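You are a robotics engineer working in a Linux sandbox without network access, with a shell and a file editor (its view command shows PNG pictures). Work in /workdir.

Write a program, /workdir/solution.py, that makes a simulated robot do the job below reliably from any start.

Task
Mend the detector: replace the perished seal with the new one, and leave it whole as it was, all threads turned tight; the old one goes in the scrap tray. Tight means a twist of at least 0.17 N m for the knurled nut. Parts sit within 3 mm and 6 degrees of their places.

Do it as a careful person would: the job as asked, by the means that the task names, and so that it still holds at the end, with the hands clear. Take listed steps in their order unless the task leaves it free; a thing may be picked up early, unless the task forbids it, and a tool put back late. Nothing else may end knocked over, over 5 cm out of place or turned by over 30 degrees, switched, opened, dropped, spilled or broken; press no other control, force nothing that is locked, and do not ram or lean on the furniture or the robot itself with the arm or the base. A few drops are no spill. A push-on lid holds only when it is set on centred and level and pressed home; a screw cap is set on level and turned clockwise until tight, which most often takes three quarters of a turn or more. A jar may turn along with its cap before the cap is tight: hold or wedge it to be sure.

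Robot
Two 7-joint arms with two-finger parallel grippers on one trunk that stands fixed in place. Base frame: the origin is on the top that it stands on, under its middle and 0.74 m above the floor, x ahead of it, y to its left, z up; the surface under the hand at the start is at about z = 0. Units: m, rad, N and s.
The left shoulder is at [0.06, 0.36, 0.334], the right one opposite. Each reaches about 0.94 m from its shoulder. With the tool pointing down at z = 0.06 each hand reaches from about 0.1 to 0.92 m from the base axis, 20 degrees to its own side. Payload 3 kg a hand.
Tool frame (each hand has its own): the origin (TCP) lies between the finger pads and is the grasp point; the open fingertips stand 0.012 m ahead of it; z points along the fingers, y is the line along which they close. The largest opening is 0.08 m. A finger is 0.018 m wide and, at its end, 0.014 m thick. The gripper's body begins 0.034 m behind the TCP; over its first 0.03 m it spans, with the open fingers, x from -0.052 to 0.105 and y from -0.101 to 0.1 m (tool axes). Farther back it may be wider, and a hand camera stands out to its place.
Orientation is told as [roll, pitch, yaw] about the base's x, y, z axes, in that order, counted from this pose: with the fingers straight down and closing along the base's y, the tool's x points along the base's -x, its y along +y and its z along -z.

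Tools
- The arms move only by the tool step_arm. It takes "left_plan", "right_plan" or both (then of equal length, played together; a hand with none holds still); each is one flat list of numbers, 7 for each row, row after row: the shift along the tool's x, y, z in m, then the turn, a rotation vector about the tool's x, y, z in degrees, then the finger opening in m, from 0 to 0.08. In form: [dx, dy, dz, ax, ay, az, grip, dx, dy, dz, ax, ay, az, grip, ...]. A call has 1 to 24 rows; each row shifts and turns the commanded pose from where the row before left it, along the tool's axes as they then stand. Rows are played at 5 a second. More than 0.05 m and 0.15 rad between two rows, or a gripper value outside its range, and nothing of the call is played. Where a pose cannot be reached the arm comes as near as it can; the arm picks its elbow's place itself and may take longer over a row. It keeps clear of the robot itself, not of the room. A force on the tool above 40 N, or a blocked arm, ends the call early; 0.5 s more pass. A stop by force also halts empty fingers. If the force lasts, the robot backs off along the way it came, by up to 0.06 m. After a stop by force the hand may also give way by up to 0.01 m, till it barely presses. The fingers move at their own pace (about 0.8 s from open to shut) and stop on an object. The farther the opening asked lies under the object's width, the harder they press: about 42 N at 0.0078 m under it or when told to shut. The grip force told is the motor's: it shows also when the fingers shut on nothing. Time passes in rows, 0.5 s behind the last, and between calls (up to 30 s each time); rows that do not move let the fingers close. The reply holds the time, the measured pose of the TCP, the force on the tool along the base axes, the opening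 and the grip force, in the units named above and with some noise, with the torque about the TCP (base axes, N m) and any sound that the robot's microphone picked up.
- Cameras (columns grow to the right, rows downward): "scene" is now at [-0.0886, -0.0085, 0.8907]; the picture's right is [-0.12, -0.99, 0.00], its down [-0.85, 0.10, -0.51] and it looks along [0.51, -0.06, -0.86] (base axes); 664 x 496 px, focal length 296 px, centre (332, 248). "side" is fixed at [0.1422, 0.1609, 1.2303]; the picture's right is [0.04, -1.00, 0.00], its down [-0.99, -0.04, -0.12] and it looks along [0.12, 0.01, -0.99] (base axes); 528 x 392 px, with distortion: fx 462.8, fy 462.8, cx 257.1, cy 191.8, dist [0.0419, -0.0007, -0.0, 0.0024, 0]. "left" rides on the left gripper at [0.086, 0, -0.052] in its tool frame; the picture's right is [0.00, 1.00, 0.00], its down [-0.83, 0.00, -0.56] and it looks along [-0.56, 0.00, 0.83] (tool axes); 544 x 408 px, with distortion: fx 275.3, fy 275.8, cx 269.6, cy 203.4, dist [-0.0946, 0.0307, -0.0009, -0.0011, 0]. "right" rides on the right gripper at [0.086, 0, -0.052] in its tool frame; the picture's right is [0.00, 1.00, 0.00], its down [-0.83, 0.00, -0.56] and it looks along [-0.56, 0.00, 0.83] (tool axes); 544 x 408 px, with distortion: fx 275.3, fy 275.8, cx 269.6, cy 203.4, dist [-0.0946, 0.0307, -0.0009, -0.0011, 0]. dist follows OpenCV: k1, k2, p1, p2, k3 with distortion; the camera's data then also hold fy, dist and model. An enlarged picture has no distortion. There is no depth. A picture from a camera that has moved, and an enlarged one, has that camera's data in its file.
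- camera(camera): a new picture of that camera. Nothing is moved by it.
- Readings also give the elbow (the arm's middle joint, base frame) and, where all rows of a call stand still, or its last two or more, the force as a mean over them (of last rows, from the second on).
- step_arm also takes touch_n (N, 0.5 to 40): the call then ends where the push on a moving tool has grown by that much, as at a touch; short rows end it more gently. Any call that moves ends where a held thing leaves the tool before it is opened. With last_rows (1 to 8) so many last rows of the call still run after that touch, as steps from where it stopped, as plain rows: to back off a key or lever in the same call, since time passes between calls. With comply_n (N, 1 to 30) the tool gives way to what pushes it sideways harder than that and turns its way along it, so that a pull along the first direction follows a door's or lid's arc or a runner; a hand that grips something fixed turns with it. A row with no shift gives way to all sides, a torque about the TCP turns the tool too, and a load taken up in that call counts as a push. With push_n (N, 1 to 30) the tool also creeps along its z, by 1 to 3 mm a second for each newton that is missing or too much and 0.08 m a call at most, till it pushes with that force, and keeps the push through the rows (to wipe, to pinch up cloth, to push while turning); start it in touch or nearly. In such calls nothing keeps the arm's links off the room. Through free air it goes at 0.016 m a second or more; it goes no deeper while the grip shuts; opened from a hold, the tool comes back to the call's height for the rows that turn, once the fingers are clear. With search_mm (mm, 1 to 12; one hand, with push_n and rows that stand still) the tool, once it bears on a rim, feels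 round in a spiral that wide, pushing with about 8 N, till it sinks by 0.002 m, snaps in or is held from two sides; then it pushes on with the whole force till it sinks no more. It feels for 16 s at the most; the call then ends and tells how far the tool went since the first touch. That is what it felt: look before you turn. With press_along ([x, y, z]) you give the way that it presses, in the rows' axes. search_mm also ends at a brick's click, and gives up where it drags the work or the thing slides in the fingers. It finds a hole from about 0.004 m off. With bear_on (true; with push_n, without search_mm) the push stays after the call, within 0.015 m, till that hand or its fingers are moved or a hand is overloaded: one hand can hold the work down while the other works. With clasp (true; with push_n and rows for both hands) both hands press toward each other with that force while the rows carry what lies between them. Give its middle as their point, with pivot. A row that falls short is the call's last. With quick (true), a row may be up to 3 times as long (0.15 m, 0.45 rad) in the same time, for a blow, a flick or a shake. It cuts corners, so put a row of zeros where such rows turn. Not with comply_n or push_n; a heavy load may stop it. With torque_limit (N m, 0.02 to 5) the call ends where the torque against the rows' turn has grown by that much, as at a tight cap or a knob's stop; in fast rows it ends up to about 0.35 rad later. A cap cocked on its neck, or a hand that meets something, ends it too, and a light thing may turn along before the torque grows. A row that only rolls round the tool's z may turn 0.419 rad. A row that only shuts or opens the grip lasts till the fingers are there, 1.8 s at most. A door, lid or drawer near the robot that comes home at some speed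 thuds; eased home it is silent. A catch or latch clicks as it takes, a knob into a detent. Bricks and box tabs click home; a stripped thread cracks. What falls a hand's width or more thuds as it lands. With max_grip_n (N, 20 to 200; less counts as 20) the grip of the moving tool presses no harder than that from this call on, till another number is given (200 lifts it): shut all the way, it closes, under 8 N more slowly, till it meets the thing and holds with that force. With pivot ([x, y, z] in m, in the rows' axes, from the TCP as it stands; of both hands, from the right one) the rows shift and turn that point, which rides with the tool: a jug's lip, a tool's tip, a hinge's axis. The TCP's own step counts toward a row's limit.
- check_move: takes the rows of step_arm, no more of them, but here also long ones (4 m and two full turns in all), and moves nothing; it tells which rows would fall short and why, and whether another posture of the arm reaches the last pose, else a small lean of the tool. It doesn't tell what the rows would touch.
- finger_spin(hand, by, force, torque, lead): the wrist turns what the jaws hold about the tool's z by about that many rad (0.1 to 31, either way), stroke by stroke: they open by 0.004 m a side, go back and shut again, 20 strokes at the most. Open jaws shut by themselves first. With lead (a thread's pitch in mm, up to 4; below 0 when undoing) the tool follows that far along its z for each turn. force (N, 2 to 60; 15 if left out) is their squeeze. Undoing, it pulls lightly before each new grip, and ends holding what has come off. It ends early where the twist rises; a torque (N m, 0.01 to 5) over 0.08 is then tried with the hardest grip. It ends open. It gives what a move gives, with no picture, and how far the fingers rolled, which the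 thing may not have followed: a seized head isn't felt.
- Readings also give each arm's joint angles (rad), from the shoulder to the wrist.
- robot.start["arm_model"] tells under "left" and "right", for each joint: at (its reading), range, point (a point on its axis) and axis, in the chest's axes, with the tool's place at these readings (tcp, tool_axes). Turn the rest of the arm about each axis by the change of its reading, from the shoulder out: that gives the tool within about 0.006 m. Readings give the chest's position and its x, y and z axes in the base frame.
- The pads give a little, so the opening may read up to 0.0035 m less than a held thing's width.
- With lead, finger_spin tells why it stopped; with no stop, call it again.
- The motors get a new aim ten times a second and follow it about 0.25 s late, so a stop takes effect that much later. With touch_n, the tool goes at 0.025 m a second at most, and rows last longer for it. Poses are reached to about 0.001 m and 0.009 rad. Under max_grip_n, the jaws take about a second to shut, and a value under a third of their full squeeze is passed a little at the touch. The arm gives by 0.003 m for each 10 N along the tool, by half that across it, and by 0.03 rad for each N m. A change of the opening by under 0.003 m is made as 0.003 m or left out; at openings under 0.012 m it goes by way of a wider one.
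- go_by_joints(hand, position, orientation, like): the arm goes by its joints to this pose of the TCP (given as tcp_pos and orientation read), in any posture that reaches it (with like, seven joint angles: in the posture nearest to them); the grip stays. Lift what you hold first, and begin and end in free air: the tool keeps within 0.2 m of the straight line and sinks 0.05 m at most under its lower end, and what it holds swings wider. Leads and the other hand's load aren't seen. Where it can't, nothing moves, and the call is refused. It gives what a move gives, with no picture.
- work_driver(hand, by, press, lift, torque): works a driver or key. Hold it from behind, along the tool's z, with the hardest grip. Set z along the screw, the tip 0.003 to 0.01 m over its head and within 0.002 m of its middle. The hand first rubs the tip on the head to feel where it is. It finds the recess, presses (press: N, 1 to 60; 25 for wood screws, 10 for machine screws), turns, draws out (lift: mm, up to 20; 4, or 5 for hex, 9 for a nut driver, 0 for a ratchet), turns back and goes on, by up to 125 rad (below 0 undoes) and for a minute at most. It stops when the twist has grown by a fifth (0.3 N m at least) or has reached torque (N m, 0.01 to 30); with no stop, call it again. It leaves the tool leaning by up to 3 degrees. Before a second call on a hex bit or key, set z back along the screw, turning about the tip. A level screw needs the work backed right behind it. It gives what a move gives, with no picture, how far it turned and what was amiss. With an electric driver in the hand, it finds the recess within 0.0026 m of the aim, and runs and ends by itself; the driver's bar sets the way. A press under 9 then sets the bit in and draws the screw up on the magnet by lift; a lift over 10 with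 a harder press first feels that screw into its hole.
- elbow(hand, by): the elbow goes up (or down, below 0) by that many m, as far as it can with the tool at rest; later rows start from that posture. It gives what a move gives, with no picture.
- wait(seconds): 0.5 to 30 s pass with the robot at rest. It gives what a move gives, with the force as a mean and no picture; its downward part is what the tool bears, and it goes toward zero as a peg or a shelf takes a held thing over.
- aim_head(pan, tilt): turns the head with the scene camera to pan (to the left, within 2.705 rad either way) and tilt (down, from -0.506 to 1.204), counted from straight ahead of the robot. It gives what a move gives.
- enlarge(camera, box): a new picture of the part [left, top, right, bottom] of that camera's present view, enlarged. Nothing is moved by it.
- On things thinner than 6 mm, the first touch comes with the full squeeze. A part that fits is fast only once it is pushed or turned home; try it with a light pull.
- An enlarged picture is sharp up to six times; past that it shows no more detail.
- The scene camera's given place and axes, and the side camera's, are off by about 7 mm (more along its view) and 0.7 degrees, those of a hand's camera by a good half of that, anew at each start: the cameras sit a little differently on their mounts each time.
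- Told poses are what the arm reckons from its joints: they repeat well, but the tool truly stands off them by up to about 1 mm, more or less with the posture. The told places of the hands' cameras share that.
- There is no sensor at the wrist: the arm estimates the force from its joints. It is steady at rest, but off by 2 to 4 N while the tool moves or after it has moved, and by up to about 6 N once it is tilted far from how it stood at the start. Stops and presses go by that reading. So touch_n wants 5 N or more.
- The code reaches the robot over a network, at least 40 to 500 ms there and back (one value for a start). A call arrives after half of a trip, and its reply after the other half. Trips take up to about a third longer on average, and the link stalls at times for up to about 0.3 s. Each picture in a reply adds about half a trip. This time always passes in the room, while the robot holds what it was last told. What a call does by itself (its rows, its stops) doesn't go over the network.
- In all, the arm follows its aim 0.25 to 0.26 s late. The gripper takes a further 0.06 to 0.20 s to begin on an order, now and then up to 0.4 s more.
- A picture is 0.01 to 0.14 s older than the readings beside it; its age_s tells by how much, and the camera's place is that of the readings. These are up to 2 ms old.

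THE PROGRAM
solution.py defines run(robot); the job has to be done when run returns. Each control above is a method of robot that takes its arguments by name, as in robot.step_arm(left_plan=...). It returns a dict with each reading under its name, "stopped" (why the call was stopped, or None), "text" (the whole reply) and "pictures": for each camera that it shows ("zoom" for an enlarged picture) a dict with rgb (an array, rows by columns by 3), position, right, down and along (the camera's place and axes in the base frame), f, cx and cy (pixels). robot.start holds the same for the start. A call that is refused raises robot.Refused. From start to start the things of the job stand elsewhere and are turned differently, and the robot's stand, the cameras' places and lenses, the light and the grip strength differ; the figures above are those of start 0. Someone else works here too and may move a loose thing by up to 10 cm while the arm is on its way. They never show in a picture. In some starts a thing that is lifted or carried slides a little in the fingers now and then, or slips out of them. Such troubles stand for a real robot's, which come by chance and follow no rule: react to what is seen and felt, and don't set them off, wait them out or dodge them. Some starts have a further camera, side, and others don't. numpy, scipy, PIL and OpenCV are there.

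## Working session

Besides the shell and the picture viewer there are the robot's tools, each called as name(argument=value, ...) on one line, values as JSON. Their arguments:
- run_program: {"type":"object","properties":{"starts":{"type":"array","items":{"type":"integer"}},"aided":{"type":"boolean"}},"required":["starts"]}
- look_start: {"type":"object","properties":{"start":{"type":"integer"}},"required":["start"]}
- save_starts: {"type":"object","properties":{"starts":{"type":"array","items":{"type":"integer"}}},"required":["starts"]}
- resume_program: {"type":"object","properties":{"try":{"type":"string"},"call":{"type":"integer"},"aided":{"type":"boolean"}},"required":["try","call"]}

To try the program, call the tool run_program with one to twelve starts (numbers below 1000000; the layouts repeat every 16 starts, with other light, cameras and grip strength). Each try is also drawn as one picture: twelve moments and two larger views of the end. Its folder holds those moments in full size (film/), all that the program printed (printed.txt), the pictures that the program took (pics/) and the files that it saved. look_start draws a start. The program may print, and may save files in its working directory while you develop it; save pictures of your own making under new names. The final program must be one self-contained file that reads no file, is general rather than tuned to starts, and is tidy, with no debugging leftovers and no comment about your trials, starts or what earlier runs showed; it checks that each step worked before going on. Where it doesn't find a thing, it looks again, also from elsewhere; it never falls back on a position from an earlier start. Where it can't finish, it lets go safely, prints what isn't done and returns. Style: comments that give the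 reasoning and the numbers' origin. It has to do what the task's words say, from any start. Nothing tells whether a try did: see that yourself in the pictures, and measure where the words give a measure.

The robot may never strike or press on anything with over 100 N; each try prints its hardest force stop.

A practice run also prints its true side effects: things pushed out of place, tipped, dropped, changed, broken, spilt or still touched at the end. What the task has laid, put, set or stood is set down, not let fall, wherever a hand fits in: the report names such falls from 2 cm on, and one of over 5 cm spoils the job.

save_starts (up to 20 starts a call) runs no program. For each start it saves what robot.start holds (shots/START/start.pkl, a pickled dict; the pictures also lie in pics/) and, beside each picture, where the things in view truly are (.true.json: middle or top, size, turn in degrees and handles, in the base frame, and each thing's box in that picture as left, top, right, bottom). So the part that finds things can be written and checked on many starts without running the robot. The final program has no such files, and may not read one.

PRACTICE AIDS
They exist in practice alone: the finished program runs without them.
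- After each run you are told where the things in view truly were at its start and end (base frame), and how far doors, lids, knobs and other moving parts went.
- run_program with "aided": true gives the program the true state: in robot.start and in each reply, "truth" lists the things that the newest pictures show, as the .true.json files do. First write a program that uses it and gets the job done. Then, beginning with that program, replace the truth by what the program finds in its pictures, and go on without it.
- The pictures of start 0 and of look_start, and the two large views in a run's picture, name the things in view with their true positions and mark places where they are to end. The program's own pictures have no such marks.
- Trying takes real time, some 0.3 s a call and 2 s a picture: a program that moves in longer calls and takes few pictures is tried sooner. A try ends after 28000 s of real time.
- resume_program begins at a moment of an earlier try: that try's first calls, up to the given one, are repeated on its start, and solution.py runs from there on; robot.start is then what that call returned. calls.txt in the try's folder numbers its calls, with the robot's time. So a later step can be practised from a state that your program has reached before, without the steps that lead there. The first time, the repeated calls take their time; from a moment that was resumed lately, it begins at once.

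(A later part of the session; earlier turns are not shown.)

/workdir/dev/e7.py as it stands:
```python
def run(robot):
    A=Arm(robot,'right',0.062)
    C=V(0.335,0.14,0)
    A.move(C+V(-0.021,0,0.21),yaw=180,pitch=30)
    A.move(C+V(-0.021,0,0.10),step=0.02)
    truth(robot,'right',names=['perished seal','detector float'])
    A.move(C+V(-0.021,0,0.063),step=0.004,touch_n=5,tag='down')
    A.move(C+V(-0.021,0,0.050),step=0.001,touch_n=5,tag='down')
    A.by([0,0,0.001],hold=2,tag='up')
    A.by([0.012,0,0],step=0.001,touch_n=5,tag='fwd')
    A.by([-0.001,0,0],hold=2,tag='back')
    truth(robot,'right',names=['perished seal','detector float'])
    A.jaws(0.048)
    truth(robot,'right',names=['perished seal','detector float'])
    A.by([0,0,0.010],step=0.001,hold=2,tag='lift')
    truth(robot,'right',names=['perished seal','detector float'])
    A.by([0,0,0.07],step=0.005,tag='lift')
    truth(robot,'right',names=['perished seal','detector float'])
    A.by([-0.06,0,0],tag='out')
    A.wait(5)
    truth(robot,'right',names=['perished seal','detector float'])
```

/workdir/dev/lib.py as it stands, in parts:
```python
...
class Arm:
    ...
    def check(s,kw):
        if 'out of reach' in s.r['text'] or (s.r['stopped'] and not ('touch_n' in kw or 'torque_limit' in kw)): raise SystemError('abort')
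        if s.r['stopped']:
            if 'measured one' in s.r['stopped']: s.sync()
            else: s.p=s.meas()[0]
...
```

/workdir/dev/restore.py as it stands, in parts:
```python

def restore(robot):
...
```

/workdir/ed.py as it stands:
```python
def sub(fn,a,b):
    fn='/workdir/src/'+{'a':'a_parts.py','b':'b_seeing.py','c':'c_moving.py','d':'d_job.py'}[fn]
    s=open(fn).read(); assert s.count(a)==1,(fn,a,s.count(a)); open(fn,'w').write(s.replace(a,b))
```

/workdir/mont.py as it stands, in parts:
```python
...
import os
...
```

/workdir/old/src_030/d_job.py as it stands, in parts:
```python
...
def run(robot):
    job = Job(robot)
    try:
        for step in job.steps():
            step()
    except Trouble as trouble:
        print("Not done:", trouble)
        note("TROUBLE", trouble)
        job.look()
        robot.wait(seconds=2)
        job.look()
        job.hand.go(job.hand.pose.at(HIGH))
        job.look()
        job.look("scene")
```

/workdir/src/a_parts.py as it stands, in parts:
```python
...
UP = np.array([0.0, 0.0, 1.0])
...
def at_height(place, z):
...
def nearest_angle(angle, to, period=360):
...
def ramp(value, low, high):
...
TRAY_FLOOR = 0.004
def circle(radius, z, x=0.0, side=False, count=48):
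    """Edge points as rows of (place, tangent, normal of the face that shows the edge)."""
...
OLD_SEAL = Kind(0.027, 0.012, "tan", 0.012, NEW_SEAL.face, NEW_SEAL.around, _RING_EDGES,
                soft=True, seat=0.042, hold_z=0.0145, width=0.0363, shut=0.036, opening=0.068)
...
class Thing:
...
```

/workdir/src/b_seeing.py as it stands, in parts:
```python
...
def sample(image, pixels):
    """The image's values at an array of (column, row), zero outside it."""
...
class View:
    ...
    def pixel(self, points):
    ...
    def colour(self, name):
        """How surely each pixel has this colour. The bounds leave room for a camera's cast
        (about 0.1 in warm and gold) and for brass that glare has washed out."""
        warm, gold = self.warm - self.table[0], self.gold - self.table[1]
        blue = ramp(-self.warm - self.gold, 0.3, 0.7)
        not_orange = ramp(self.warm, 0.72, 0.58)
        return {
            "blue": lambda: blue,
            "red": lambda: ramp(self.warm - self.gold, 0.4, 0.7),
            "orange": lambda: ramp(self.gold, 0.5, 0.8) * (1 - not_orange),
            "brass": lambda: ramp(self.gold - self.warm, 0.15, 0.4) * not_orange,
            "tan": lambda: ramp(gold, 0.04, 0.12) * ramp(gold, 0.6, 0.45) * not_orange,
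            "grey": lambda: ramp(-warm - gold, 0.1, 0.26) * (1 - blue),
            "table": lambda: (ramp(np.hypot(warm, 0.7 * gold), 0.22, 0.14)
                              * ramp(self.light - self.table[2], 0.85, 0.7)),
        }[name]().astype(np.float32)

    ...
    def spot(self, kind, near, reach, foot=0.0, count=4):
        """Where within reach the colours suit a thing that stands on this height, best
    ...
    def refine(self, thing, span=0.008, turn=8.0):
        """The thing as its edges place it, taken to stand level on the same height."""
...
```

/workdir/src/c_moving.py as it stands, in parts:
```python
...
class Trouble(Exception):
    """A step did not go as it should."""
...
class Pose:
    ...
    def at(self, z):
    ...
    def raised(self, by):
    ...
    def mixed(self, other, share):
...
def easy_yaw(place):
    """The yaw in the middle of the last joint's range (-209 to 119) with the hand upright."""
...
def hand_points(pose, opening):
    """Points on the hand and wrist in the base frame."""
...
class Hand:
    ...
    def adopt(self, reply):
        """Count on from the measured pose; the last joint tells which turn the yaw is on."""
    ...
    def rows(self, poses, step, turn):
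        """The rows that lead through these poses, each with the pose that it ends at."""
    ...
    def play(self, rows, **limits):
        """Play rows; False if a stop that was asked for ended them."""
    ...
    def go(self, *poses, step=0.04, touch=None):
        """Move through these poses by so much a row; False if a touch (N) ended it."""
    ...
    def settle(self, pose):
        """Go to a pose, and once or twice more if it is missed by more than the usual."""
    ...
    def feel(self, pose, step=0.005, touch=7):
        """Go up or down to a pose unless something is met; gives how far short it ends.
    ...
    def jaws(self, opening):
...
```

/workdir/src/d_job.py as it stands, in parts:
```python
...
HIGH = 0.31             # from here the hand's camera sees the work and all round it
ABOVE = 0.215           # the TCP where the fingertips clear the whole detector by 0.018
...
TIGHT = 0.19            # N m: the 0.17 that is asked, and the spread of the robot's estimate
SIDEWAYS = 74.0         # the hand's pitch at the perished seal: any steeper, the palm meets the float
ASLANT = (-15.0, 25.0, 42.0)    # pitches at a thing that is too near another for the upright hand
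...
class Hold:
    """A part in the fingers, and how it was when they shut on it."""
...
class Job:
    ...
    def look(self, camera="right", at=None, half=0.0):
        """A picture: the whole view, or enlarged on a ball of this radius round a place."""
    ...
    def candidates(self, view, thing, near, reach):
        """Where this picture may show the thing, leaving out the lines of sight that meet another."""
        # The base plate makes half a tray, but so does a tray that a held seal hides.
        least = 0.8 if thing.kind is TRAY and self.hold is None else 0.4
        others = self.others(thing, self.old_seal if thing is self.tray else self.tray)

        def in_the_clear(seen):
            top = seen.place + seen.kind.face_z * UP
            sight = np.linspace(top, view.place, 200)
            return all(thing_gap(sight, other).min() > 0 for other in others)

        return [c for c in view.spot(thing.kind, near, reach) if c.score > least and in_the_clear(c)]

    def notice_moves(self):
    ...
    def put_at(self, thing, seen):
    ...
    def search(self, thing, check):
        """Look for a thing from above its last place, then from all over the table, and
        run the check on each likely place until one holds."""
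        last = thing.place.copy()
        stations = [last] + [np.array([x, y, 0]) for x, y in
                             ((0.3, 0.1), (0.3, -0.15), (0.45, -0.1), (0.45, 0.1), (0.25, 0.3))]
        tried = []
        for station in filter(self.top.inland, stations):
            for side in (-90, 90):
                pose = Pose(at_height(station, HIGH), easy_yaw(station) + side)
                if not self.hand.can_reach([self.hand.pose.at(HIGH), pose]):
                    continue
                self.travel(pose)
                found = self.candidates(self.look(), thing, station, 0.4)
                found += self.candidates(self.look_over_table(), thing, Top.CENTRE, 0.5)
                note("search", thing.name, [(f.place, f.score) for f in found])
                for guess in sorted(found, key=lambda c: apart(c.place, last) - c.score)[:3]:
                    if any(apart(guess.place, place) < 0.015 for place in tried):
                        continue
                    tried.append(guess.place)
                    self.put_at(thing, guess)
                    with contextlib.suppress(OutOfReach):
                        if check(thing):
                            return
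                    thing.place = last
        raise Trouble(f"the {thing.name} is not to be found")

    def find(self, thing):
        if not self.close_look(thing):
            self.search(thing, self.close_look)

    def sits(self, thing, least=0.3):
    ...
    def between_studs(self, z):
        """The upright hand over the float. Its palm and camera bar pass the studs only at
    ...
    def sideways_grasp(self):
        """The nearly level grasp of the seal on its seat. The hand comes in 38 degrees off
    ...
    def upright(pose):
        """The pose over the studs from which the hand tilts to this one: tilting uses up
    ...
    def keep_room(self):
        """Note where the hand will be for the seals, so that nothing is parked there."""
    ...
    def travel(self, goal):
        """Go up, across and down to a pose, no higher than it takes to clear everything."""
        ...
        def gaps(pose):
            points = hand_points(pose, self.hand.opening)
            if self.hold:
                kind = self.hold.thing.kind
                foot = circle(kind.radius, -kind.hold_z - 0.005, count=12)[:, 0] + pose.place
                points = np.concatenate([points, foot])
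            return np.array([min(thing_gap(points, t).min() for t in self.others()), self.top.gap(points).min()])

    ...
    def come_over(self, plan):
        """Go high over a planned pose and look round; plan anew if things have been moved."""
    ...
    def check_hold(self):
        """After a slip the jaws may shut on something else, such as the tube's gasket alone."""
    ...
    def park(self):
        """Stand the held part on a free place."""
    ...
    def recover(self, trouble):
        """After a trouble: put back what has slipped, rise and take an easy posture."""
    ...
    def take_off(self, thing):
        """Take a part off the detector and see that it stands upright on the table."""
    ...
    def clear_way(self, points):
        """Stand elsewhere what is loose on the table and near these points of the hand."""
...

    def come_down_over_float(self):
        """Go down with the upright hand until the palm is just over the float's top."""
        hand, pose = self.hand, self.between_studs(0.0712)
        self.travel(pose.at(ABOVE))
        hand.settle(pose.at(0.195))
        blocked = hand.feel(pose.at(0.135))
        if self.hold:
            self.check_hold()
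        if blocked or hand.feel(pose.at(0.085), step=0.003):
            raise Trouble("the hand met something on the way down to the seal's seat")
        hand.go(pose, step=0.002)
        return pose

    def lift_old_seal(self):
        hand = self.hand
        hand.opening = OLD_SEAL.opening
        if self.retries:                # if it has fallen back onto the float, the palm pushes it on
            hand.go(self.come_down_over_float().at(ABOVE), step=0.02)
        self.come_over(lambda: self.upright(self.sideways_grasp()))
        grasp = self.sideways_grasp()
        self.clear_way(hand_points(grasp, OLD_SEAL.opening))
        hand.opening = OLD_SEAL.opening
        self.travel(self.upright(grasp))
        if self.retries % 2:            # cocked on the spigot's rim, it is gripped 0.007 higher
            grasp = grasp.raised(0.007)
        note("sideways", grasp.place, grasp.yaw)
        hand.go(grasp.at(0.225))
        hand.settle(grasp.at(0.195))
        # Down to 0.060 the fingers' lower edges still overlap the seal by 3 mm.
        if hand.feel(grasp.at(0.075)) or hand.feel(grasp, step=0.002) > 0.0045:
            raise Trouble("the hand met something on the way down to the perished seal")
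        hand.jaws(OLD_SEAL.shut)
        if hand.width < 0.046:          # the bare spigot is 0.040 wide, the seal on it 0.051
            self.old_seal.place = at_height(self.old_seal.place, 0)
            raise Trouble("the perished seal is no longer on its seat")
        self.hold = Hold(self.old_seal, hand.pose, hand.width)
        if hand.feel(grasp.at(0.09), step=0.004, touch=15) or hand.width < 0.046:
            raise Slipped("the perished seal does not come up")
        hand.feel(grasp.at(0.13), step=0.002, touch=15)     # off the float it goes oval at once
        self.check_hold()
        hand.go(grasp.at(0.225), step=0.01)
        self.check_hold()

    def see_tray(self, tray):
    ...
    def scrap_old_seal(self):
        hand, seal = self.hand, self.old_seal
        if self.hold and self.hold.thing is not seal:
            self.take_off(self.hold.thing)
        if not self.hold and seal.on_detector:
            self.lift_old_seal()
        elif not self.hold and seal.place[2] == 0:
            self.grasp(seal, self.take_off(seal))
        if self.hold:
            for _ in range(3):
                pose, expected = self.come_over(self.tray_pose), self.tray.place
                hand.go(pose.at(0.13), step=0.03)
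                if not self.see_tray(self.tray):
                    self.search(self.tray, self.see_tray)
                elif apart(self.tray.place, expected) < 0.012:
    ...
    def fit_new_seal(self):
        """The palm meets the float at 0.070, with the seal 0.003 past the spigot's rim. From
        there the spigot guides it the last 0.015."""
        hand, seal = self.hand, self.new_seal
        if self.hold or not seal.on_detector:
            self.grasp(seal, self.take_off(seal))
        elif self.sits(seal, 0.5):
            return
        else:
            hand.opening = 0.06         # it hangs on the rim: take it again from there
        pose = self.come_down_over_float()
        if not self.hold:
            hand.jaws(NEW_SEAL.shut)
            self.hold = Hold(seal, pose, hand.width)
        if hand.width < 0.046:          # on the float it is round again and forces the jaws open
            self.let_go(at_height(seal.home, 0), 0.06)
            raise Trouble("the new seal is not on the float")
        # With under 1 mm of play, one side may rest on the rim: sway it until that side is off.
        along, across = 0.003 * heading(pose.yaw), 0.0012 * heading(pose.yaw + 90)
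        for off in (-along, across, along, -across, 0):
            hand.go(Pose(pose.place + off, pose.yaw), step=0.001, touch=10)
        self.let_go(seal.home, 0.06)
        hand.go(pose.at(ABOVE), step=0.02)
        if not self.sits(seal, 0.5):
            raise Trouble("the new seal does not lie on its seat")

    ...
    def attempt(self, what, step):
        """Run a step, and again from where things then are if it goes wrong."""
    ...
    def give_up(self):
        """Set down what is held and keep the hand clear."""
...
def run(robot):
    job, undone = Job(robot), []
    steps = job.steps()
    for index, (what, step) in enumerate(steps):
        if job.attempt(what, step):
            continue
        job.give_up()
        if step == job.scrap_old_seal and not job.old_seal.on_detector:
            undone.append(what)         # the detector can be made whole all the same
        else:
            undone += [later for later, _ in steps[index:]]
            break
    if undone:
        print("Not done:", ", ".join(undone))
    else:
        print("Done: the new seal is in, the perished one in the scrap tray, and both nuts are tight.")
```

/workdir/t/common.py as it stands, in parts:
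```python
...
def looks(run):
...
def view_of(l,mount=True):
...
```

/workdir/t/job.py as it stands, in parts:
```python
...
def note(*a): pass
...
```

```bash
cd /workdir && cat exp/e7.py; cat mk.sh; cat lg.sh; ls runs 2>/dev/null | tail -5; ls | head -50
```

```text
def run(robot):
    job=restore(robot); job.hold=None; job.hand.opening=0.068; job.keep_room()
    for job.retries in range(1,5):
        try:
            note("STEP"); job.scrap_old_seal(); break
        except Trouble as t:
            note("TROUBLE",t); job.look(); job.recover(t)
    job.attempt('new',job.fit_new_seal)
#!/bin/bash
# mk.sh exp/file.py [RUN N]: solution = sources + state of look N + experiment (redefines run) + proxy
cd /workdir
echo > /tmp/state.py
if [ -n "$2" ]; then python3 - $2 $3 > /tmp/state.py <<'P'
import json,sys
L=list(map(json.loads,open(f'/workdir/runs/{sys.argv[1]}/looks.jsonl')))
l=[l for l in L if l['n']<=int(sys.argv[2]) and l['camera']=='right'][-1]
lf=[t['centre'] for k in L for t in (k['truth'] or []) if t['name']=='leaflet']
sc=[k['shift'] for k in L if k['camera']=='scene']
l.pop('truth'); l['leaflet']=lf[0] if lf else None; l['scene']=sc[-1] if sc else None
print('STATE =',l)
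P
fi
cat src/[a-z]_*.py /tmp/state.py dev/restore.py $1 dev/proxy.py > solution.py; python3 -c "import ast;ast.parse(open('/workdir/solution.py').read())"
#!/bin/bash
# usage: lg.sh rundir [from to]  : full log between call numbers; without: notes only
cd /workdir; R=runs/$1
if [ -z "$2" ]; then grep -E '^N|^H|^P [0-9]+ [a-z]+ .+|!!|^R|Error' $R/log.txt | sed 's/ q=\[[^]]*\]//' | cut -c1-${W:-230}
else awk -v a=$2 -v b=$3 '$2>=a && $2<=b' $R/log.txt | sed "${Q:-s/ q=\[[^]]*\]//}" | cut -c1-${W:-230}; fi
041_start29
041_start3
041_start5
042_start18
043_start25
build.sh
dev
ed.py
exp
lg.sh
mk.sh
mont.py
old
pics
pm.sh
runs
shots
show_truth.py
solution.py
src
start0
t
```

```bash
cd /workdir && for r in 042_start18 043_start25; do ./lg.sh $r | grep -E "search|close|TROUBLE|sideways" | cut -c1-330 | head -14; done
```

```text
N 18 t=463.5 sideways [0.1924 0.1806 0.0622] -52
N 23 t=479.6 TROUBLE the perished seal is no longer on its seat
N 36 t=502.6 search perished seal (([0.5154 0.108  0.    ] 0.47796166) ([0.5727 0.0371 0.    ] 0.45999303) ([ 0.5019 -0.405   0.    ] 0.45653236))
N 42 t=515.2 close perished seal [0.5154 0.108  0.    ] ()
N 45 t=520.4 TROUBLE stopped in row 4 (right hand): the force on the tool passed its limit at 47 N (the readings are from after the stop); the commanded pose is now the measured one
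N 50 t=529.5 TROUBLE stopped in row 6 (right hand): the force on the tool passed its limit at 40 N (the readings are from after the stop); the commanded pose is now the measured one
N 55 t=537.0 TROUBLE stopped in row 6 (right hand): the force on the tool passed its limit at 46 N (the readings are from after the stop); the commanded pose is now the measured one
N 64 t=549.1 close new seal [0.2454 0.027  0.    ] (([0.2475 0.0267 0.    ] 0 0.9913 ))
N 76 t=573.3 TROUBLE the hand met something on the way down to the seal's seat
N 96 t=610.6 close new seal [0.035  0.1651 0.    ] (([0.0351 0.1647 0.    ] 0 0.9739 ))
N 108 t=634.8 TROUBLE the hand met something on the way down to the seal's seat
N 125 t=666.0 close new seal [0.035  0.1651 0.    ] (([0.0351 0.1657 0.    ] 0 0.9826 ))
N 139 t=693.5 TROUBLE the hand met something on the way down to the seal's seat
N 158 t=731.5 close new seal [0.035  0.1651 0.    ] (([0.0347 0.166  0.    ] 0 1 ))
N 19 t=396.5 sideways [0.1424 0.1307 0.0622] -52.03
N 27 t=417.1 TROUBLE a part has slipped out of the fingers
N 45 t=448.9 sideways [0.1424 0.1307 0.0552] -52.03
N 50 t=464.1 TROUBLE the perished seal is no longer on its seat
N 63 t=483.0 search perished seal (([ 0.2352 -0.4489  0.    ] 0.592032) ([0.1576 0.3274 0.    ] 0.5424127) ([0.3027 0.0203 0.    ] 0.53927666) ([0.188 0.405 0.   ] 0.51765746))
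N 109 t=496.5 close perished seal [0.3027 0.0203 0.    ] ()
N 157 t=514.8 search perished seal (([ 0.1249 -0.0894  0.    ] 0.41966426) ([0.1272 0.0304 0.    ] 0.51714575) ([0.3331 0.0101 0.    ] 0.5087658) ([0.1104 0.2632 0.    ] 0.48959082) ([0.1576 0.3105 0.    ] 0.476263))
N 164 t=523.7 close perished seal [0.1272 0.0304 0.    ] ()
N 226 t=539.7 search perished seal (([0.489  0.4173 0.    ] 0.4225238) ([0.4647 0.2801 0.    ] 0.45351517) ([0.134  0.0304 0.    ] 0.44042337) ([ 0.4377 -0.0101  0.    ] 0.41433966))
N 231 t=547.3 TROUBLE stopped in row 6 (right hand): the arm was blocked (forearm on something outside); the commanded pose is now the measured one
N 240 t=564.4 TROUBLE stopped in row 6 (right hand): the arm was blocked (forearm on something outside); the commanded pose is now the measured one
N 250 t=581.6 close new seal [ 0.1644 -0.0236  0.    ] (([ 0.1679 -0.0232  0.    ] 0 1 ))
N 273 t=622.2 TROUBLE the new seal does not lie on its seat
N 295 t=655.9 TROUBLE the new seal does not lie on its seat
```

```bash
cd /workdir && cat t/job.py | head -60; sed -n 1,60p t/common.py; ./lg.sh 041_start3 | grep -B2 -A3 "in tray" | cut -c1-200
```

```text
exec(open('/workdir/t/common.py').read())
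def note(*a): pass
class FakeRobot:
    class Refused(Exception): pass
    def __init__(s): s.start={'right_tcp_pos':[.3,0,.3],'right_joint angles':[0]*7,'right_orientation':[0,0,1.],'right_grip_width':.08}
    def check_move(s,**k): return {'text':''}
def rebuild(run,n=None):
    L=looks(run); job=Job(FakeRobot())
    k=[i for i,l in enumerate(L) if l['things']][0]; last=L[k] if n is None else [l for l in L if l['n']<=n][-1]
    th=last['things']; job.set_detector(np.array(th[0][1]),th[0][2])
    job.things=[job.detector,job.head,job.tube,job.old_seal,*job.nuts,job.new_seal,job.tray]
    first=[l for l in L if len(l['things'])==8][0]
    for t,(nm,p,y) in zip(job.things,first['things']): t.place,t.yaw=np.array(p),y
    R=[l for l in L[:k] if l['camera']=='right']; S=[l for l in L[:k] if l['camera']=='scene']
    sh=[l['shift'] for l in L if l['camera']=='scene'][-1]
    for l in (S[-1],R[0],R[-1]):
        pic=load(l['file']); v=View(pic,l['table'])
        if l['camera']=='right':
            v.set_mount(np.array(L[k]['mount'])); pose=Pose(np.array(l['place']),*l['angles'])
            for piece in finger_points(l['width'],1)+finger_points(l['width'],-1): v.hide(piece@pose.axes.T+pose.place)
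        else:
            v.set_mount(np.zeros(6),job.detector.place-v.refine(v.spot(DETECTOR,job.detector.place,.05)[0]).place)
        job.top.add(v)
    job.top.measure(job.things)
    for t,(nm,p,y) in zip(job.things,th): t.place,t.yaw=np.array(p),y
    return job
def topmap(job,marks=()):
    t=job.top; im=np.zeros(t.bare.shape+(3,),np.uint8); im[t.from_taken>0]=(150,150,150); im[t.from_edge>0,1]+=50; im[t.from_edge>0.1,2]+=90
    for th in job.things: im[thing_gap(t.points,th)<=(0.001 if th.place[2]<1 else 0)]=(255,0,0)
    im=cv2.resize(im,None,fx=1.7,fy=1.7,interpolation=cv2.INTER_NEAREST)
    for p,c in marks: cv2.circle(im,tuple(int(v*1.7) for v in t.cells(np.array(p))),1,c,-1)
    return Image.fromarray(np.ascontiguousarray(im.transpose(1,0,2)[::-1,::-1]))
import sys,pickle,glob,json,time,numpy as np
from PIL import Image
for fn in sorted(glob.glob('/workdir/src/[a-z]_*.py')): exec(compile(open(fn).read(),fn,'exec'))
from mont import mont
np.set_printoptions(precision=2,suppress=True,linewidth=200)
def load(fn):
    j=json.load(open(fn.replace('.png','.json'))); j['rgb']=np.array(Image.open(fn).convert('RGB')); return j
def draw(pic,v,edges,place,axes=np.eye(3),col=(0,255,0),im=None,k=1):
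    if im is None: im=cv2.resize(np.clip(pic['rgb']*1.3,0,255).astype(np.uint8),None,fx=k,fy=k,interpolation=cv2.INTER_CUBIC)
    P=edges[:,0]@axes.T+place; N=edges[:,2]@axes.T
    for p in v.pixel(P[np.sum(N*(v.place-P),1)>0]): cv2.circle(im,(int(round((p[0]+.5)*k-.5)),int(round((p[1]+.5)*k-.5))),1,col,-1)
    return im
def looks(run):
    L=[json.loads(l) for l in open(f'/workdir/runs/{run}/looks.jsonl')]
    fs=sorted(glob.glob(f'/workdir/runs/{run}/pics/*_zoom.png'),key=lambda f:int(f.split('/')[-1].split('_')[0]))
    for l,f in zip(L,fs[-len(L):]): l['file']=f
    return L
def view_of(l,mount=True):
    pic=load(l['file']); v=View(pic,l['table'])
    if mount: v.set_mount(np.array(l['mount']),np.array(l.get('shift',0)))
    return pic,v
N 170 t=390.9 tray [ 0.31  -0.216  0.   ] (([ 0.3113 -0.2261  0.    ] 87.77 0.9424))
P 176 right old[311 -227 10]
N 176 t=400.1 in tray (([ 0.3118 -0.2263  0.004 ] 0.9583 1))
N 178 t=406.0 STEP new seal on
N 184 t=413.3 close new seal [ 0.188  -0.0439  0.    ] (([ 0.1859 -0.0454  0.    ] 0 1 ))
P 201 right seal[335 140 48]
```

```bash
cd /workdir && cat > t/tan.py <<'E'
exec(open('/workdir/t/common.py').read())
import re,os
ims=[]
for run in sorted(os.listdir('/workdir/runs')):
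    if not run.startswith(('041','040','039')): continue
    try: log=open(f'/workdir/runs/{run}/log.txt').read()
    except: continue
    m=re.search(r'^N (\d+) \S+ in tray \(\(\[([^\]]*)\]',log,re.M)
    if not m: continue
    n=int(m[1]); p=np.array(m[2].split(),float)
    L=looks(run)
    out=[]
    for l in [l for l in L if l['n']>=n and l['camera']=='right'][:2]:
        pic,v=view_of(l)
        th=Thing('',OLD_SEAL,p); px=v.pixel(circle(0.024,0.016)[:,0]+at_height(p,0))
        if (sample(v.open,px)<0.99).any(): continue
        w,g,li=[np.median(sample(m,px))-t for m,t in zip((v.warm,v.gold,v.light),v.table)]
        tb=v.colour('table')>0.5
        G=v.gold[tb]-v.table[1]; W=v.warm[tb]-v.table[0]
        out.append(f"ring w{w:.2f} g{g:.2f} l{li:.2f} | table g pct {np.percentile(G,[5,50,95,99])} w {np.percentile(W,[5,50,95])}")
    print(run,np.round(L[-1]['table'],2),*out,sep='\n   ')
E
python3 t/tan.py
```

```text
041_start1
   [0.25 0.23 4.24]
   ring w0.04 g0.19 l0.29 | table g pct [-0.09 -0.01  0.07  0.12] w [-0.08 -0.    0.05]
041_start10
   [0.23 0.19 4.04]
   ring w0.02 g0.17 l0.30 | table g pct [-0.12 -0.01  0.05  0.09] w [-0.07  0.01  0.05]
041_start11
   [0.35 0.22 4.17]
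   ring w0.04 g0.20 l0.28 | table g pct [-0.07  0.01  0.09  0.13] w [-0.05  0.01  0.07]
041_start13
   [0.21 0.2  3.96]
   ring w0.06 g0.25 l-0.17 | table g pct [-0.07  0.02  0.12  0.16] w [-0.06  0.02  0.09]
   ring w0.03 g0.17 l0.27 | table g pct [-0.08  0.03  0.11  0.17] w [-0.11  0.03  0.08]
041_start15
   [0.22 0.18 4.23]
   ring w0.03 g0.17 l0.30 | table g pct [-0.11 -0.02  0.06  0.1 ] w [-0.07 -0.    0.05]
041_start22
   [0.22 0.17 4.14]
   ring w0.05 g0.21 l0.35 | table g pct [-0.08  0.02  0.1   0.12] w [-0.09  0.02  0.08]
041_start26
   [0.23 0.18 4.25]
   ring w0.03 g0.17 l0.22 | table g pct [-0.12 -0.01  0.06  0.09] w [-0.06  0.01  0.06]
041_start29
   [0.22 0.16 4.23]
   ring w0.08 g0.26 l-0.17 | table g pct [-0.09  0.02  0.12  0.15] w [-0.09  0.02  0.09]
   ring w0.01 g0.12 l0.24 | table g pct [-0.09  0.03  0.1   0.16] w [-0.13  0.04  0.08]
041_start3
   [0.22 0.17 4.35]
   ring w0.05 g0.19 l0.22 | table g pct [-0.08  0.01  0.07  0.1 ] w [-0.04  0.02  0.06]
041_start5
   [0.24 0.19 4.28]
   ring w0.05 g0.20 l0.26 | table g pct [-0.07  0.02  0.1   0.13] w [-0.1   0.03  0.08]
```

```bash
cd /workdir && cat > /tmp/ed1.py <<'E'
from ed import sub
sub('d','''        return [c for c in view.spot(thing.kind, near, reach) if c.score > least and in_the_clear(c)]
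''','''        found = [c for c in view.spot(thing.kind, near, reach) if c.score > least and in_the_clear(c)]
        # The perished seal has almost the table's colour, so its edges must show as well.
        return [c for c in found if thing.kind is not OLD_SEAL or view.refine(c).score > 0.5]
''')
sub('d','''                    self.put_at(thing, guess)
                    with contextlib.suppress(OutOfReach):
                        if check(thing):
                            return
                    thing.place = last
''','''                    self.put_at(thing, guess)
                    confirmed = False
                    try:
                        with contextlib.suppress(OutOfReach):
                            confirmed = check(thing)
                    finally:
                        if not confirmed:
                            thing.place = last
                    if confirmed:
                        return
''')
sub('d','''    def come_down_over_float(self):
        """Go down with the upright hand until the palm is just over the float's top."""
        hand, pose = self.hand, self.between_studs(0.0712)
        self.travel(pose.at(ABOVE))
        hand.settle(pose.at(0.195))
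        blocked = hand.feel(pose.at(0.135))
        if self.hold:
            self.check_hold()
        if blocked or hand.feel(pose.at(0.085), step=0.003):
            raise Trouble("the hand met something on the way down to the seal's seat")
        hand.go(pose, step=0.002)
        return pose

    def lift_old_seal(self):
        hand = self.hand
        hand.opening = OLD_SEAL.opening
        if self.retries:                # if it has fallen back onto the float, the palm pushes it on
            hand.go(self.come_down_over_float().at(ABOVE), step=0.02)
        self.come_over(lambda: self.upright(self.sideways_grasp()))
        grasp = self.sideways_grasp()
        self.clear_way(hand_points(grasp, OLD_SEAL.opening))
        hand.opening = OLD_SEAL.opening
        self.travel(self.upright(grasp))
        if self.retries % 2:            # cocked on the spigot's rim, it is gripped 0.007 higher
            grasp = grasp.raised(0.007)
        note("sideways", grasp.place, grasp.yaw)
''','''    def come_down_over_float(self, pose):
        """Go down with the upright hand, past the studs' tops and on to this pose."""
        hand = self.hand
        self.travel(pose.at(ABOVE))
        hand.settle(pose.at(0.195))
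        blocked = hand.feel(pose.at(0.135))
        if self.hold:
            self.check_hold()
        if blocked or hand.feel(pose.at(max(0.085, pose.place[2])), step=0.003):
            raise Trouble("the hand met something on the way down to the seal's seat")
        hand.go(pose, step=0.002)

    def pluck_old_seal(self):
        """A seal that has fallen back may hang aslant on the float's dome or on the spigot's
        rim. The upright hand gets it there, closing the same way as the one that lost it."""
        hand = self.hand
        pose = Pose(self.detector.place, nearest_angle(self.sideways_grasp().yaw, self.detector.yaw, 180))
        hand.opening = OLD_SEAL.opening
        self.come_down_over_float(pose.at(0.092))
        for z in (0.092, PALM_ON_FLOAT):
            hand.go(pose.at(z), step=0.002, touch=7)
            hand.jaws(OLD_SEAL.shut)
            note("pluck", z, hand.width)
            if hand.width > 0.043:      # the float alone is 0.040 wide
                self.hold = Hold(self.old_seal, hand.pose, hand.width)
                hand.feel(pose.at(0.13), step=0.002, touch=15)
                break
            hand.jaws(OLD_SEAL.opening)
        hand.go(pose.at(ABOVE), step=0.01)

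    def lift_old_seal(self):
        hand = self.hand
        self.come_over(lambda: self.upright(self.sideways_grasp()))
        grasp = self.sideways_grasp()
        self.clear_way(hand_points(grasp, OLD_SEAL.opening))
        hand.opening = OLD_SEAL.opening
        self.travel(self.upright(grasp))
        note("sideways", grasp.place, grasp.yaw)
''')
sub('d','''        if not self.hold and seal.on_detector:
            self.lift_old_seal()
''','''        if not self.hold and seal.on_detector and self.retries:
            self.pluck_old_seal()
        if not self.hold and seal.on_detector:
            self.lift_old_seal()
''')
sub('d','''        if self.hold:
            for _ in range(3):
                pose, expected''','''        if self.hold:
            self.check_hold()
            for _ in range(3):
                pose, expected''')
sub('d','''        hand.go(grasp.at(0.225), step=0.01)
        self.check_hold()
''','''        hand.go(grasp.at(0.225), step=0.01)
''')
sub('d','''        pose = self.come_down_over_float()
        if not self.hold:''','''        pose = self.between_studs(PALM_ON_FLOAT)
        self.come_down_over_float(pose)
        if not self.hold:''')
sub('d','''SIDEWAYS = 74.0 ''','''PALM_ON_FLOAT = 0.0712  # the upright hand's lowest TCP over the float: its palm is 0.001 clear
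SIDEWAYS = 74.0 ''')
sub('d','''    job, undone = Job(robot), []
    steps = job.steps()
    for index, (what, step) in enumerate(steps):
        if job.attempt(what, step):
            continue
        job.give_up()
        if step == job.scrap_old_seal and not job.old_seal.on_detector:
            undone.append(what)         # the detector can be made whole all the same
        else:
            undone += [later for later, _ in steps[index:]]
            break
    if undone:
        print("Not done:", ", ".join(undone))
    else:
        print("Done: the new seal is in, the perished one in the scrap tray, and both nuts are tight.")''','''    job = Job(robot)
    steps = job.steps()
    for index, (what, step) in enumerate(steps):
        if not job.attempt(what, step):
            job.give_up()
            print("Not done:", ", ".join(later for later, _ in steps[index:]))
            return
    print("Done: the new seal is in, the perished one in the scrap tray, and both nuts are tight.")''')
sub('a','''            "orange": lambda: ramp(self.gold, 0.5, 0.8) * (1 - not_orange),
''','') if False else None
E
python3 /tmp/ed1.py; grep -n '"orange"' src/*.py; cat dev/restore.py
cat > exp/e8.py <<'E'
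def run(robot):
    job=restore(robot); job.hold=None; job.hand.opening=0.068; job.keep_room()
    for job.retries in range(1,5):
        try:
            note("STEP"); job.scrap_old_seal(); break
        except Trouble as t:
            note("TROUBLE",t); job.look(); job.recover(t)
    # put it on the table and lose it
    s=job.old_seal
    for k in range(2):
        try:
            job.grasp(s, job.take_off(s)) if k else None
            if not k:
                job.travel(Pose(at_height(job.tray.place,0.16),easy_yaw(job.tray.place)))
                v=job.look(); f=[v.refine(c) for c in v.spot(OLD_SEAL,job.tray.place,0.12,TRAY_FLOOR)][0]
                s.place=f.place
                job.grasp(s, Pose(s.place+0.0145*UP, nearest_angle(job.tray.yaw+90,easy_yaw(s.place),180)))
            job.park()
            job.hand.go(job.hand.pose.at(ABOVE))
            s.place=at_height(job.detector.place,0)
            job.find(s); note("FOUND",s.place)
        except Trouble as t:
            note("TROUBLE",t); job.look(); job.recover(t)
    job.attempt('scrap',job.scrap_old_seal)
E
./mk.sh exp/e8.py 041_start18 168
```

```text
src/b_seeing.py:61:            "orange": lambda: ramp(self.gold, 0.5, 0.8) * (1 - not_orange),

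def restore(robot):
    s=STATE
    r=robot.camera(camera='right'); pics=dict(r['pictures']); pics.update(robot.camera(camera='scene')['pictures'])
    w=robot.wait(seconds=0.5)
    robot.start={**robot.start,**w,'pictures':pics}
    job=Job(robot)
    job.mounts['right']=np.array(s['mount']); job.shifts['right']=np.array(s['shift']); job.tables['right']=s['table']
    if s.get('scene'): job.shifts['scene']=np.array(s['scene'])
    th=s['things']; job.set_detector(np.array(th[0][1]),th[0][2])
    job.things=[job.detector,job.head,job.tube,job.old_seal,*job.nuts,job.new_seal,job.tray]
    for t,(n,p,y) in zip(job.things,th): t.place,t.yaw=np.array(p),y
    job.top.bare[:]=True
    if s.get('leaflet'): job.top.bare[np.linalg.norm(job.top.points[...,:2]-np.array(s['leaflet'][:2]),axis=-1)<0.12]=False
    job.top.measure(job.things)
    if s['held']:
        t=min([t for t in job.things if t.name==s['held']],key=lambda t:apart(t.place,job.hand.pose.place))
        job.hold=Hold(t,job.hand.pose,job.hand.width); job.hand.opening=t.kind.shut
    job.kept_free=np.array([[9.,9,9]])
    return job
```

resume_program(try="041_start18", call=172, aided=true)

```text
start 18: the program ran to its end; ended at 609 s after 112 calls; force stops 0; side effects: none; picture: runs/044_start18/film.png
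truly, at the start (base frame, m): detector float middle [0.185, 0.19, 0.073], turned -90.0 degrees; seal middle [0.247, 0.027, 0.006], turned -32.0 degrees; sight tube middle [0.185, 0.19, 0.094], turned -90.0 degrees; vent head middle [0.185, 0.19, 0.164], turned -90.0 degrees; knurled nut middle [0.185, 0.231, 0.163], turned -90.0 degrees; knurled nut middle [0.185, 0.149, 0.163], turned -90.0 degrees; perished seal middle [0.185, 0.19, 0.048], turned -90.0 degrees; scrap tray top [0.235, -0.208, 0.004], turned -103.0 degrees; leaflet middle [0.391, 0.514, 0.133], turned -89.0 degrees
truly, at the end (base frame, m): detector float middle [0.184, 0.189, 0.073], turned -90.0 degrees; seal middle [0.247, 0.027, 0.006], turned -32.0 degrees; sight tube middle [0.41, 0.115, 0.04], turned -103.0 degrees; top gasket middle [0.41, 0.115, 0.082], turned -103.0 degrees; vent head middle [0.435, -0.01, 0.021], turned -92.0 degrees; knurled nut middle [0.36, 0.065, 0.008], turned 76.0 degrees; knurled nut middle [0.335, 0.115, 0.008], turned 90.0 degrees; perished seal middle [0.033, 0.168, 0.006], turned -87.0 degrees; scrap tray top [0.235, -0.208, 0.004], turned -103.0 degrees; scrap tray middle [0.235, -0.208, 0.011], turned -103.0 degrees; leaflet middle [0.391, 0.514, 0.133], turned -89.0 degrees; door lever middle [0.672, 1.061, 0.281], turned to -0.0 degrees (shut 0.0, open 40.0)
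truly, parts that move: door lever turns from 0 (shut) to 40 (open) degrees: -0 at the start, -0 to -0 on the way, -0 at the end
scrap: a pose was out of reach
scrap: a pose was out of reach
scrap: a pose was out of reach
scrap: a pose was out of reach
scrap: a pose was out of reach
```

```bash
cd /workdir && ./lg.sh 044_start18 | cut -c1-300; ./lg.sh 044_start18 1 30
```

```text
P 1 right float[184 189 73] seal[247 27 6] tube[410 115 40] gasket[410 115 82] head[435 -10 21]y-92 nut[360 65 8] nut[335 115 8] old[179 196 88]t58 tray[235 -208 4]y-103 tray[235 -208 11]y-103 lever[672 1061 281]
N 3 t=436.5 worth -52 0.06028
N 3 t=436.5 worth 232 0.06268
N 3 t=436.5 worth 52 0.04142
N 3 t=436.5 worth 128 0.1612
N 5 t=436.5 STEP
N 5 t=436.5 worth -52 0.06028
N 5 t=436.5 worth 232 0.06268
N 5 t=436.5 worth 52 0.04142
N 5 t=436.5 worth 128 0.1612
N 14 t=456.6 pluck 0.092 0.0534
m 15 t=460.2 20 [184.8 190.3 117.8] [0.0 0.5 128.2] F[0.7 -0.3 -1.1] Mz=-0.21 w=36.0 gf=2.9 {'touch_n': 15} !! stopped in row 14 (right hand): the held thing left the tool; the commanded pose is now the measured one 
N 22 t=465.5 TROUBLE the scrap tray is out of reach
P 23 right old[180 197 207]t57
H 23 perished seal [-8.5 -0.6 -0.6] tilt 57 w 36.0
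N 26 t=475.0 STEP
N 31 t=475.0 TROUBLE the scrap tray is out of reach
P 32 right old[351 -41 353]t57 tray[235 -208 11]y-103
H 32 perished seal [-8.0 -1.1 -1.3] tilt 57 w 36.0
N 34 t=481.9 STEP
N 39 t=481.9 TROUBLE the scrap tray is out of reach
P 40 right old[351 -42 353]t57
H 40 perished seal [-7.9 -1.0 -1.2] tilt 57 w 36.0
N 42 t=488.0 STEP
N 47 t=488.0 TROUBLE the scrap tray is out of reach
H 48 perished seal [-7.9 -1.0 -1.2] tilt 57 w 36.0
m 52 t=498.6 7 [235.2 -207.4 227.0] [-0.2 0.3 86.2] F[0.5 -0.6 0.4] Mz=0.05 w=36.0 gf=3.5   !! ['right hand out of reach, approached as far as the arm can: row 5 (row 5: joint 2, 4 at its end (1 is at the shoulder); short by 0.01 
N 52 t=498.6 TROUBLE a pose was out of reach
P 53 right old[236 -199 220]t57
H 53 perished seal [-8.5 -0.2 -1.6] tilt 57 w 36.0
P 61 right old[29 172 217]t57
H 61 perished seal [-8.1 -0.1 -0.5] tilt 57 w 36.0
N 61 t=511.6 park perished seal [0.035  0.1651 0.0145] 137.7
m 65 t=520.2 12 [34.3 165.2 23.2] [-0.1 0.0 137.4] F[2.3 -0.2 2.7] Mz=0.02 w=36.0 gf=2.7 {'touch_n': 6} !! stopped in row 1 (right hand): the held thing left the tool; the commanded pose is now the measured one 
N 67 t=525.7 above perished seal -0.002
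P 71 right old[33 167 6] tray[235 -208 11]y-103
N 71 t=530.1 close perished seal [0.035  0.1651 0.    ] (([0.0332 0.1671 0.    ] 0 0.8445 ))
m 76 t=538.0 1 [33.3 167.4 14.7] [-0.1 -0.1 138.0] F[1.9 -0.2 0.8] Mz=0.08 w=35.4 gf=3.7  !! stopped in row 1 (right hand): the held thing left the tool; the commanded pose is now the measured one 
N 76 t=538.0 TROUBLE stopped in row 1 (right hand): the held thing left the tool; the commanded pose is now the measured one
N 82 t=555.5 STEP scrap
m 85 t=560.6 5 [33.2 167.2 337.3] [-0.1 -0.1 48.0] F[-0.1 1.1 1.3] Mz=0.15 w=50.1 gf=0.0   !! ['right hand out of reach, approached as far as the arm can: row 1 (row 1: the arm would meet the other arm; short by 0.006 m and 0.0 ra
N 85 t=560.6 TROUBLE a pose was out of reach
P 86 right old[33 168 6]
N 88 t=566.0 STEP scrap
m 91 t=571.3 5 [34.0 168.6 342.8] [-0.4 -0.1 47.6] F[1.4 1.0 -0.3] Mz=0.15 w=50.1 gf=0.0   !! ["right hand out of reach, approached as far as the arm can: row 1 (row 1: the arm would meet the robot's body; short by 0.011 m and 0.0
N 91 t=571.3 TROUBLE a pose was out of reach
N 94 t=576.6 STEP scrap
m 97 t=581.7 5 [33.9 168.4 343.1] [-0.3 0.1 47.6] F[1.1 0.7 0.2] Mz=0.14 w=50.1 gf=0.0   !! ['right hand out of reach, approached as far as the arm can: row 1 (row 1: the arm would meet the other arm; short by 0.011 m and 0.0 rad)
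N 97 t=581.7 TROUBLE a pose was out of reach
N 100 t=587.1 STEP scrap
m 103 t=592.4 5 [32.7 166.5 336.8] [-0.2 0.1 48.1] F[0.4 -0.1 0.7] Mz=0.08 w=50.1 gf=0.1   !! ['right hand out of reach, approached as far as the arm can: row 1 (row 1: the arm would meet the other arm; short by 0.005 m and 0.0 ra
N 103 t=592.4 TROUBLE a pose was out of reach
N 106 t=597.9 STEP scrap
m 109 t=602.9 5 [32.8 167.1 337.5] [0.0 0.3 47.9] F[0.8 0.8 0.4] Mz=0.14 w=50.1 gf=0.1   !! ['right hand out of reach, approached as far as the arm can: row 1 (row 1: the arm would meet the other arm; short by 0.006 m and 0.0 rad)
N 109 t=602.9 TROUBLE a pose was out of reach
P 1 right float[184 189 73] seal[247 27 6] tube[410 115 40] gasket[410 115 82] head[435 -10 21]y-92 nut[360 65 8] nut[335 115 8] old[179 196 88]t58 tray[235 -208 4]y-103 tray[235 -208 11]y-103 lever[672 1061 281]
P 2 scene 
m 3 t=436.5 wait [350.0 -50.0 360.2] [0.2 -0.2 91.9] F[0.4 1.6 0.9] Mz=-0.08 w=67.8 gf=0.0 {'seconds': 0.5}  
N 3 t=436.5 worth -52 0.06028
N 3 t=436.5 worth 232 0.06268
N 3 t=436.5 worth 52 0.04142
N 3 t=436.5 worth 128 0.1612
N 5 t=436.5 STEP
N 5 t=436.5 worth -52 0.06028
N 5 t=436.5 worth 232 0.06268
N 5 t=436.5 worth 52 0.04142
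N 5 t=436.5 worth 128 0.1612
m 7 t=441.1 8 [184.9 190.6 358.4] [-0.1 0.5 128.0] F[0.6 0.9 1.3] Mz=0.02 w=67.8 gf=0.0   
m 8 t=443.1 5 [184.9 190.8 216.0] [0.0 -0.5 127.8] F[1.9 0.8 0.0] Mz=0.04 w=67.8 gf=0.1   
m 9 t=444.7 2 [184.8 189.6 195.3] [0.0 -0.4 127.8] F[2.2 0.9 -0.2] Mz=0.23 w=67.8 gf=0.1   
m 10 t=448.3 13 [185.3 190.1 135.2] [0.1 -0.2 128.2] F[1.5 1.2 0.0] Mz=0.11 w=67.8 gf=0.0 {'touch_n': 7}  
m 11 t=452.3 15 [185.3 189.8 91.7] [0.1 -0.2 128.2] F[0.8 0.7 -0.8] Mz=0.08 w=67.8 gf=0.1 {'touch_n': 7}  
m 12 t=453.6 1 [185.4 189.8 91.9] [0.1 -0.2 128.2] F[1.0 0.4 -0.8] Mz=0.07 w=67.8 gf=0.1   
m 13 t=454.9 1 [184.8 189.9 91.9] [-0.3 0.1 128.2] F[1.4 0.8 -0.7] Mz=0.10 w=67.8 gf=0.1 {'touch_n': 7}  
m 14 t=456.6 1 [184.8 189.9 91.9] [-0.3 0.1 128.2] F[1.7 0.8 -0.6] Mz=0.10 w=53.4 gf=36.5   
N 14 t=456.6 pluck 0.092 0.0534
m 15 t=460.2 20 [184.8 190.3 117.8] [0.0 0.5 128.2] F[0.7 -0.3 -1.1] Mz=-0.21 w=36.0 gf=2.9 {'touch_n': 15} !! stopped in row 14 (right hand): the held thing left the tool; the commanded pose is now the measured one 
m 16 t=462.6 7 [184.8 190.6 130.1] [0.1 -0.2 128.2] F[1.0 0.3 -0.1] Mz=0.00 w=36.0 gf=3.4 {'touch_n': 15}  
m 17 t=465.5 9 [184.8 189.9 214.9] [0.1 -0.3 128.2] F[2.1 0.3 -2.1] Mz=-0.11 w=36.0 gf=3.7   
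c 18 right hand would fall short: row 2, 3 (row 2: joint 2, 4 at its end (1 is at the shoulder); short by 0.01 m and 0.017 rad; another posture o
c 19 right hand would fall short: row 2, 3 (row 2: joint 2, 4 at its end (1 is at the shoulder); short by 0.01 m and 0.017 rad; another posture o
c 20 right hand would fall short: row 3, 4 (row 3: the arm would meet the robot's body; short by 0.025 m and 0.14 rad; another posture of the arm
c 21 right hand would fall short: row 3, 4 (row 3: joint 2, 4 at its end (1 is at the shoulder); short by 0.01 m and 0.052 rad; another posture o
c 22 right hand would fall short: row 4, 5 (row 4: joint 7 at its end (1 is at the shoulder); short by 0.062 m and 0.576 rad; another posture of 
N 22 t=465.5 TROUBLE the scrap tray is out of reach
P 23 right old[180 197 207]t57
H 23 perished seal [-8.5 -0.6 -0.6] tilt 57 w 36.0
m 24 t=470.5 1 [184.9 189.9 214.8] [0.1 -0.2 128.2] F[1.9 0.3 -1.9] Mz=-0.09 w=36.0 gf=3.3 {'touch_n': 15}  
m 25 t=472.3 4 [184.2 189.8 360.3] [0.1 -0.3 128.2] F[1.4 0.8 -0.4] Mz=-0.13 w=36.0 gf=3.2   
m 26 t=475.0 go_by_joints [350.2 -49.0 360.2] [0.0 0.0 92.0] F[1.0 0.1 -0.6] Mz=0.01 w=36.0 gf=3.8   
N 26 t=475.0 STEP
c 27 right hand would fall short: row 2, 3 (row 2: joint 2, 4 at its end (1 is at the shoulder); short by 0.007 m and 0.0 rad; another posture of
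c 28 right hand would fall short: row 2, 3 (row 2: joint 2, 4 at its end (1 is at the shoulder); short by 0.007 m and 0.035 rad; another posture 
c 29 right hand would fall short: row 3, 4 (row 3: joint 2, 4 at its end (1 is at the shoulder); short by 0.007 m and 0.035 rad; another posture 
c 30 right hand would fall short: row 4, 5 (row 4: the arm would meet the robot's body; short by 0.012 m and 0.14 rad; another posture of the arm
```

```bash
cd /workdir && cat > /tmp/ed1.py <<'E'
from ed import sub
sub('c','''        """Play rows; False if a stop that was asked for ended them."""''','''        """Play rows; False if a stop that was asked for, or a harmless one, ended them."""''')
sub('c','''                    self.opening = min(self.opening, self.width)
''','''                    self.opening = min(self.opening, self.width)
                    return False
''')
sub('c','''    def go(self, *poses, step=0.04, touch=None):
        """Move through these poses by so much a row; False if a touch (N) ended it."""
        return self.play(self.rows(poses, step, 8.0), **({"touch_n": touch} if touch else {}))
''','''    def go(self, pose, step=0.04, touch=None):
        """Move to a pose by so much a row; False if a touch (N) ended it."""
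        for _ in range(4):
            if self.play(self.rows([pose], step, 8.0), **({"touch_n": touch} if touch else {})):
                return True
            if "left the" not in self.now["stopped"]:
                break
        return False
''')
sub('d','''        self.hand.go(over.at(max(HIGH, self.hand.pose.place[2])), over)
''','''        self.hand.go(over.at(max(HIGH, self.hand.pose.place[2])))
        self.hand.go(over)
''')
sub('d','''            hand.go(pose.at(0.13), pose.raised(0.028), step=0.02)
''','''            self.travel(pose.at(0.13))
            hand.go(pose.raised(0.028), step=0.02)
''')
sub('d','''        if pitch > SIDEWAYS - 5:
            # The perished seal hangs by 29 degrees from the leaning hand, ahead of the TCP.
''','''        if kind is OLD_SEAL:
            # It hangs aslant from the leaning hand, ahead of the TCP and down to 0.028 under it.
''')
sub('d','''        # Close to its own shoulder the arm is folded up; past the detector it leans over it.
''','''        # Close to its shoulder or the trunk the arm is cramped; past the detector it leans over it.
''')
sub('d','''                + 2 * np.maximum(0.33 - from_shoulder, 0)
''','''                + 2 * np.maximum(0.33 - from_shoulder, 0) + 3 * np.maximum(0.15 - spots[:, 0], 0)
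''')
sub('c','''        bearing = np.radians(easy_yaw(place) - 45)
        self.adopt(self.robot.go_by_joints(
            hand="right", position=place.tolist(), orientation=[0.0, 0.0, float(np.radians(easy_yaw(place)))],
            like=[float(bearing - 0.5), -0.2, 0.5, 2.4, 0.1, 1.0, -0.8]))
''','''        yaw, bearing = np.radians([easy_yaw(place), easy_yaw(place) - 45]).tolist()
        for _ in range(4):
            try:
                return self.adopt(self.robot.go_by_joints(
                    hand="right", position=place.tolist(), orientation=[0.0, 0.0, yaw],
                    like=[bearing - 0.5, -0.2, 0.5, 2.4, 0.1, 1.0, -0.8]))
            except self.robot.Refused:      # too near the robot itself: a part of the way by rows
                with contextlib.suppress(Trouble):
                    self.go(self.pose.mixed(Pose(place, easy_yaw(place)), 0.4))
''')
sub('b','''            "orange": lambda: ramp(self.gold, 0.5, 0.8) * (1 - not_orange),
''','')
E
python3 /tmp/ed1.py; grep -n "\.go(.*), .*\.at(\|\.go([^()]*([^()]*), [a-z]*[.,)]" src/*.py | grep -v "step=\|touch=" ; ./mk.sh exp/e8.py 041_start25 168
```

```text
(no output)
```

resume_program(try="041_start25", call=172, aided=true)

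```text
start 25: the program ran to its end; ended at 999 s after 306 calls; force stops 1, the hardest at 40 N; side effects: none; picture: runs/045_start25/film.png
truly, at the start (base frame, m): seal middle [0.167, -0.024, 0.006], turned -51.0 degrees; sight tube middle [0.135, 0.14, 0.094], turned -90.0 degrees; vent head middle [0.135, 0.14, 0.164], turned -90.0 degrees; knurled nut middle [0.135, 0.181, 0.163], turned -90.0 degrees; knurled nut middle [0.135, 0.099, 0.163], turned -90.0 degrees; perished seal middle [0.135, 0.14, 0.048], turned -90.0 degrees; scrap tray top [0.166, -0.179, 0.004], turned -68.0 degrees; leaflet middle [0.364, 0.443, 0.133], turned -107.0 degrees
truly, at the end (base frame, m): detector float middle [0.134, 0.14, 0.073], turned -91.0 degrees; seal middle [0.167, -0.024, 0.006], turned -51.0 degrees; sight tube middle [0.334, -0.086, 0.04], turned -77.0 degrees; top gasket middle [0.334, -0.086, 0.082], turned -77.0 degrees; vent head middle [0.386, 0.015, 0.021], turned -116.0 degrees; knurled nut middle [0.285, 0.015, 0.008], turned 118.0 degrees; knurled nut middle [0.284, 0.091, 0.008], turned 120.0 degrees; perished seal middle [0.132, 0.139, 0.06], turned -125.0 degrees; scrap tray top [0.166, -0.179, 0.004], turned -68.0 degrees; door lever middle [0.622, 1.012, 0.281], turned to -0.0 degrees (shut 0.0, open 40.0); scrap tray middle [0.166, -0.179, 0.011], turned -68.0 degrees; leaflet middle [0.364, 0.443, 0.133], turned -107.0 degrees
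truly, parts that move: door lever turns from 0 (shut) to 40 (open) degrees: -0 at the start, -0 to -0 on the way, -0 at the end
scrap: the perished seal does not come up
scrap: the perished seal does not come up
scrap: the perished seal does not come up
scrap: the perished seal does not come up
scrap: the perished seal does not come up
```

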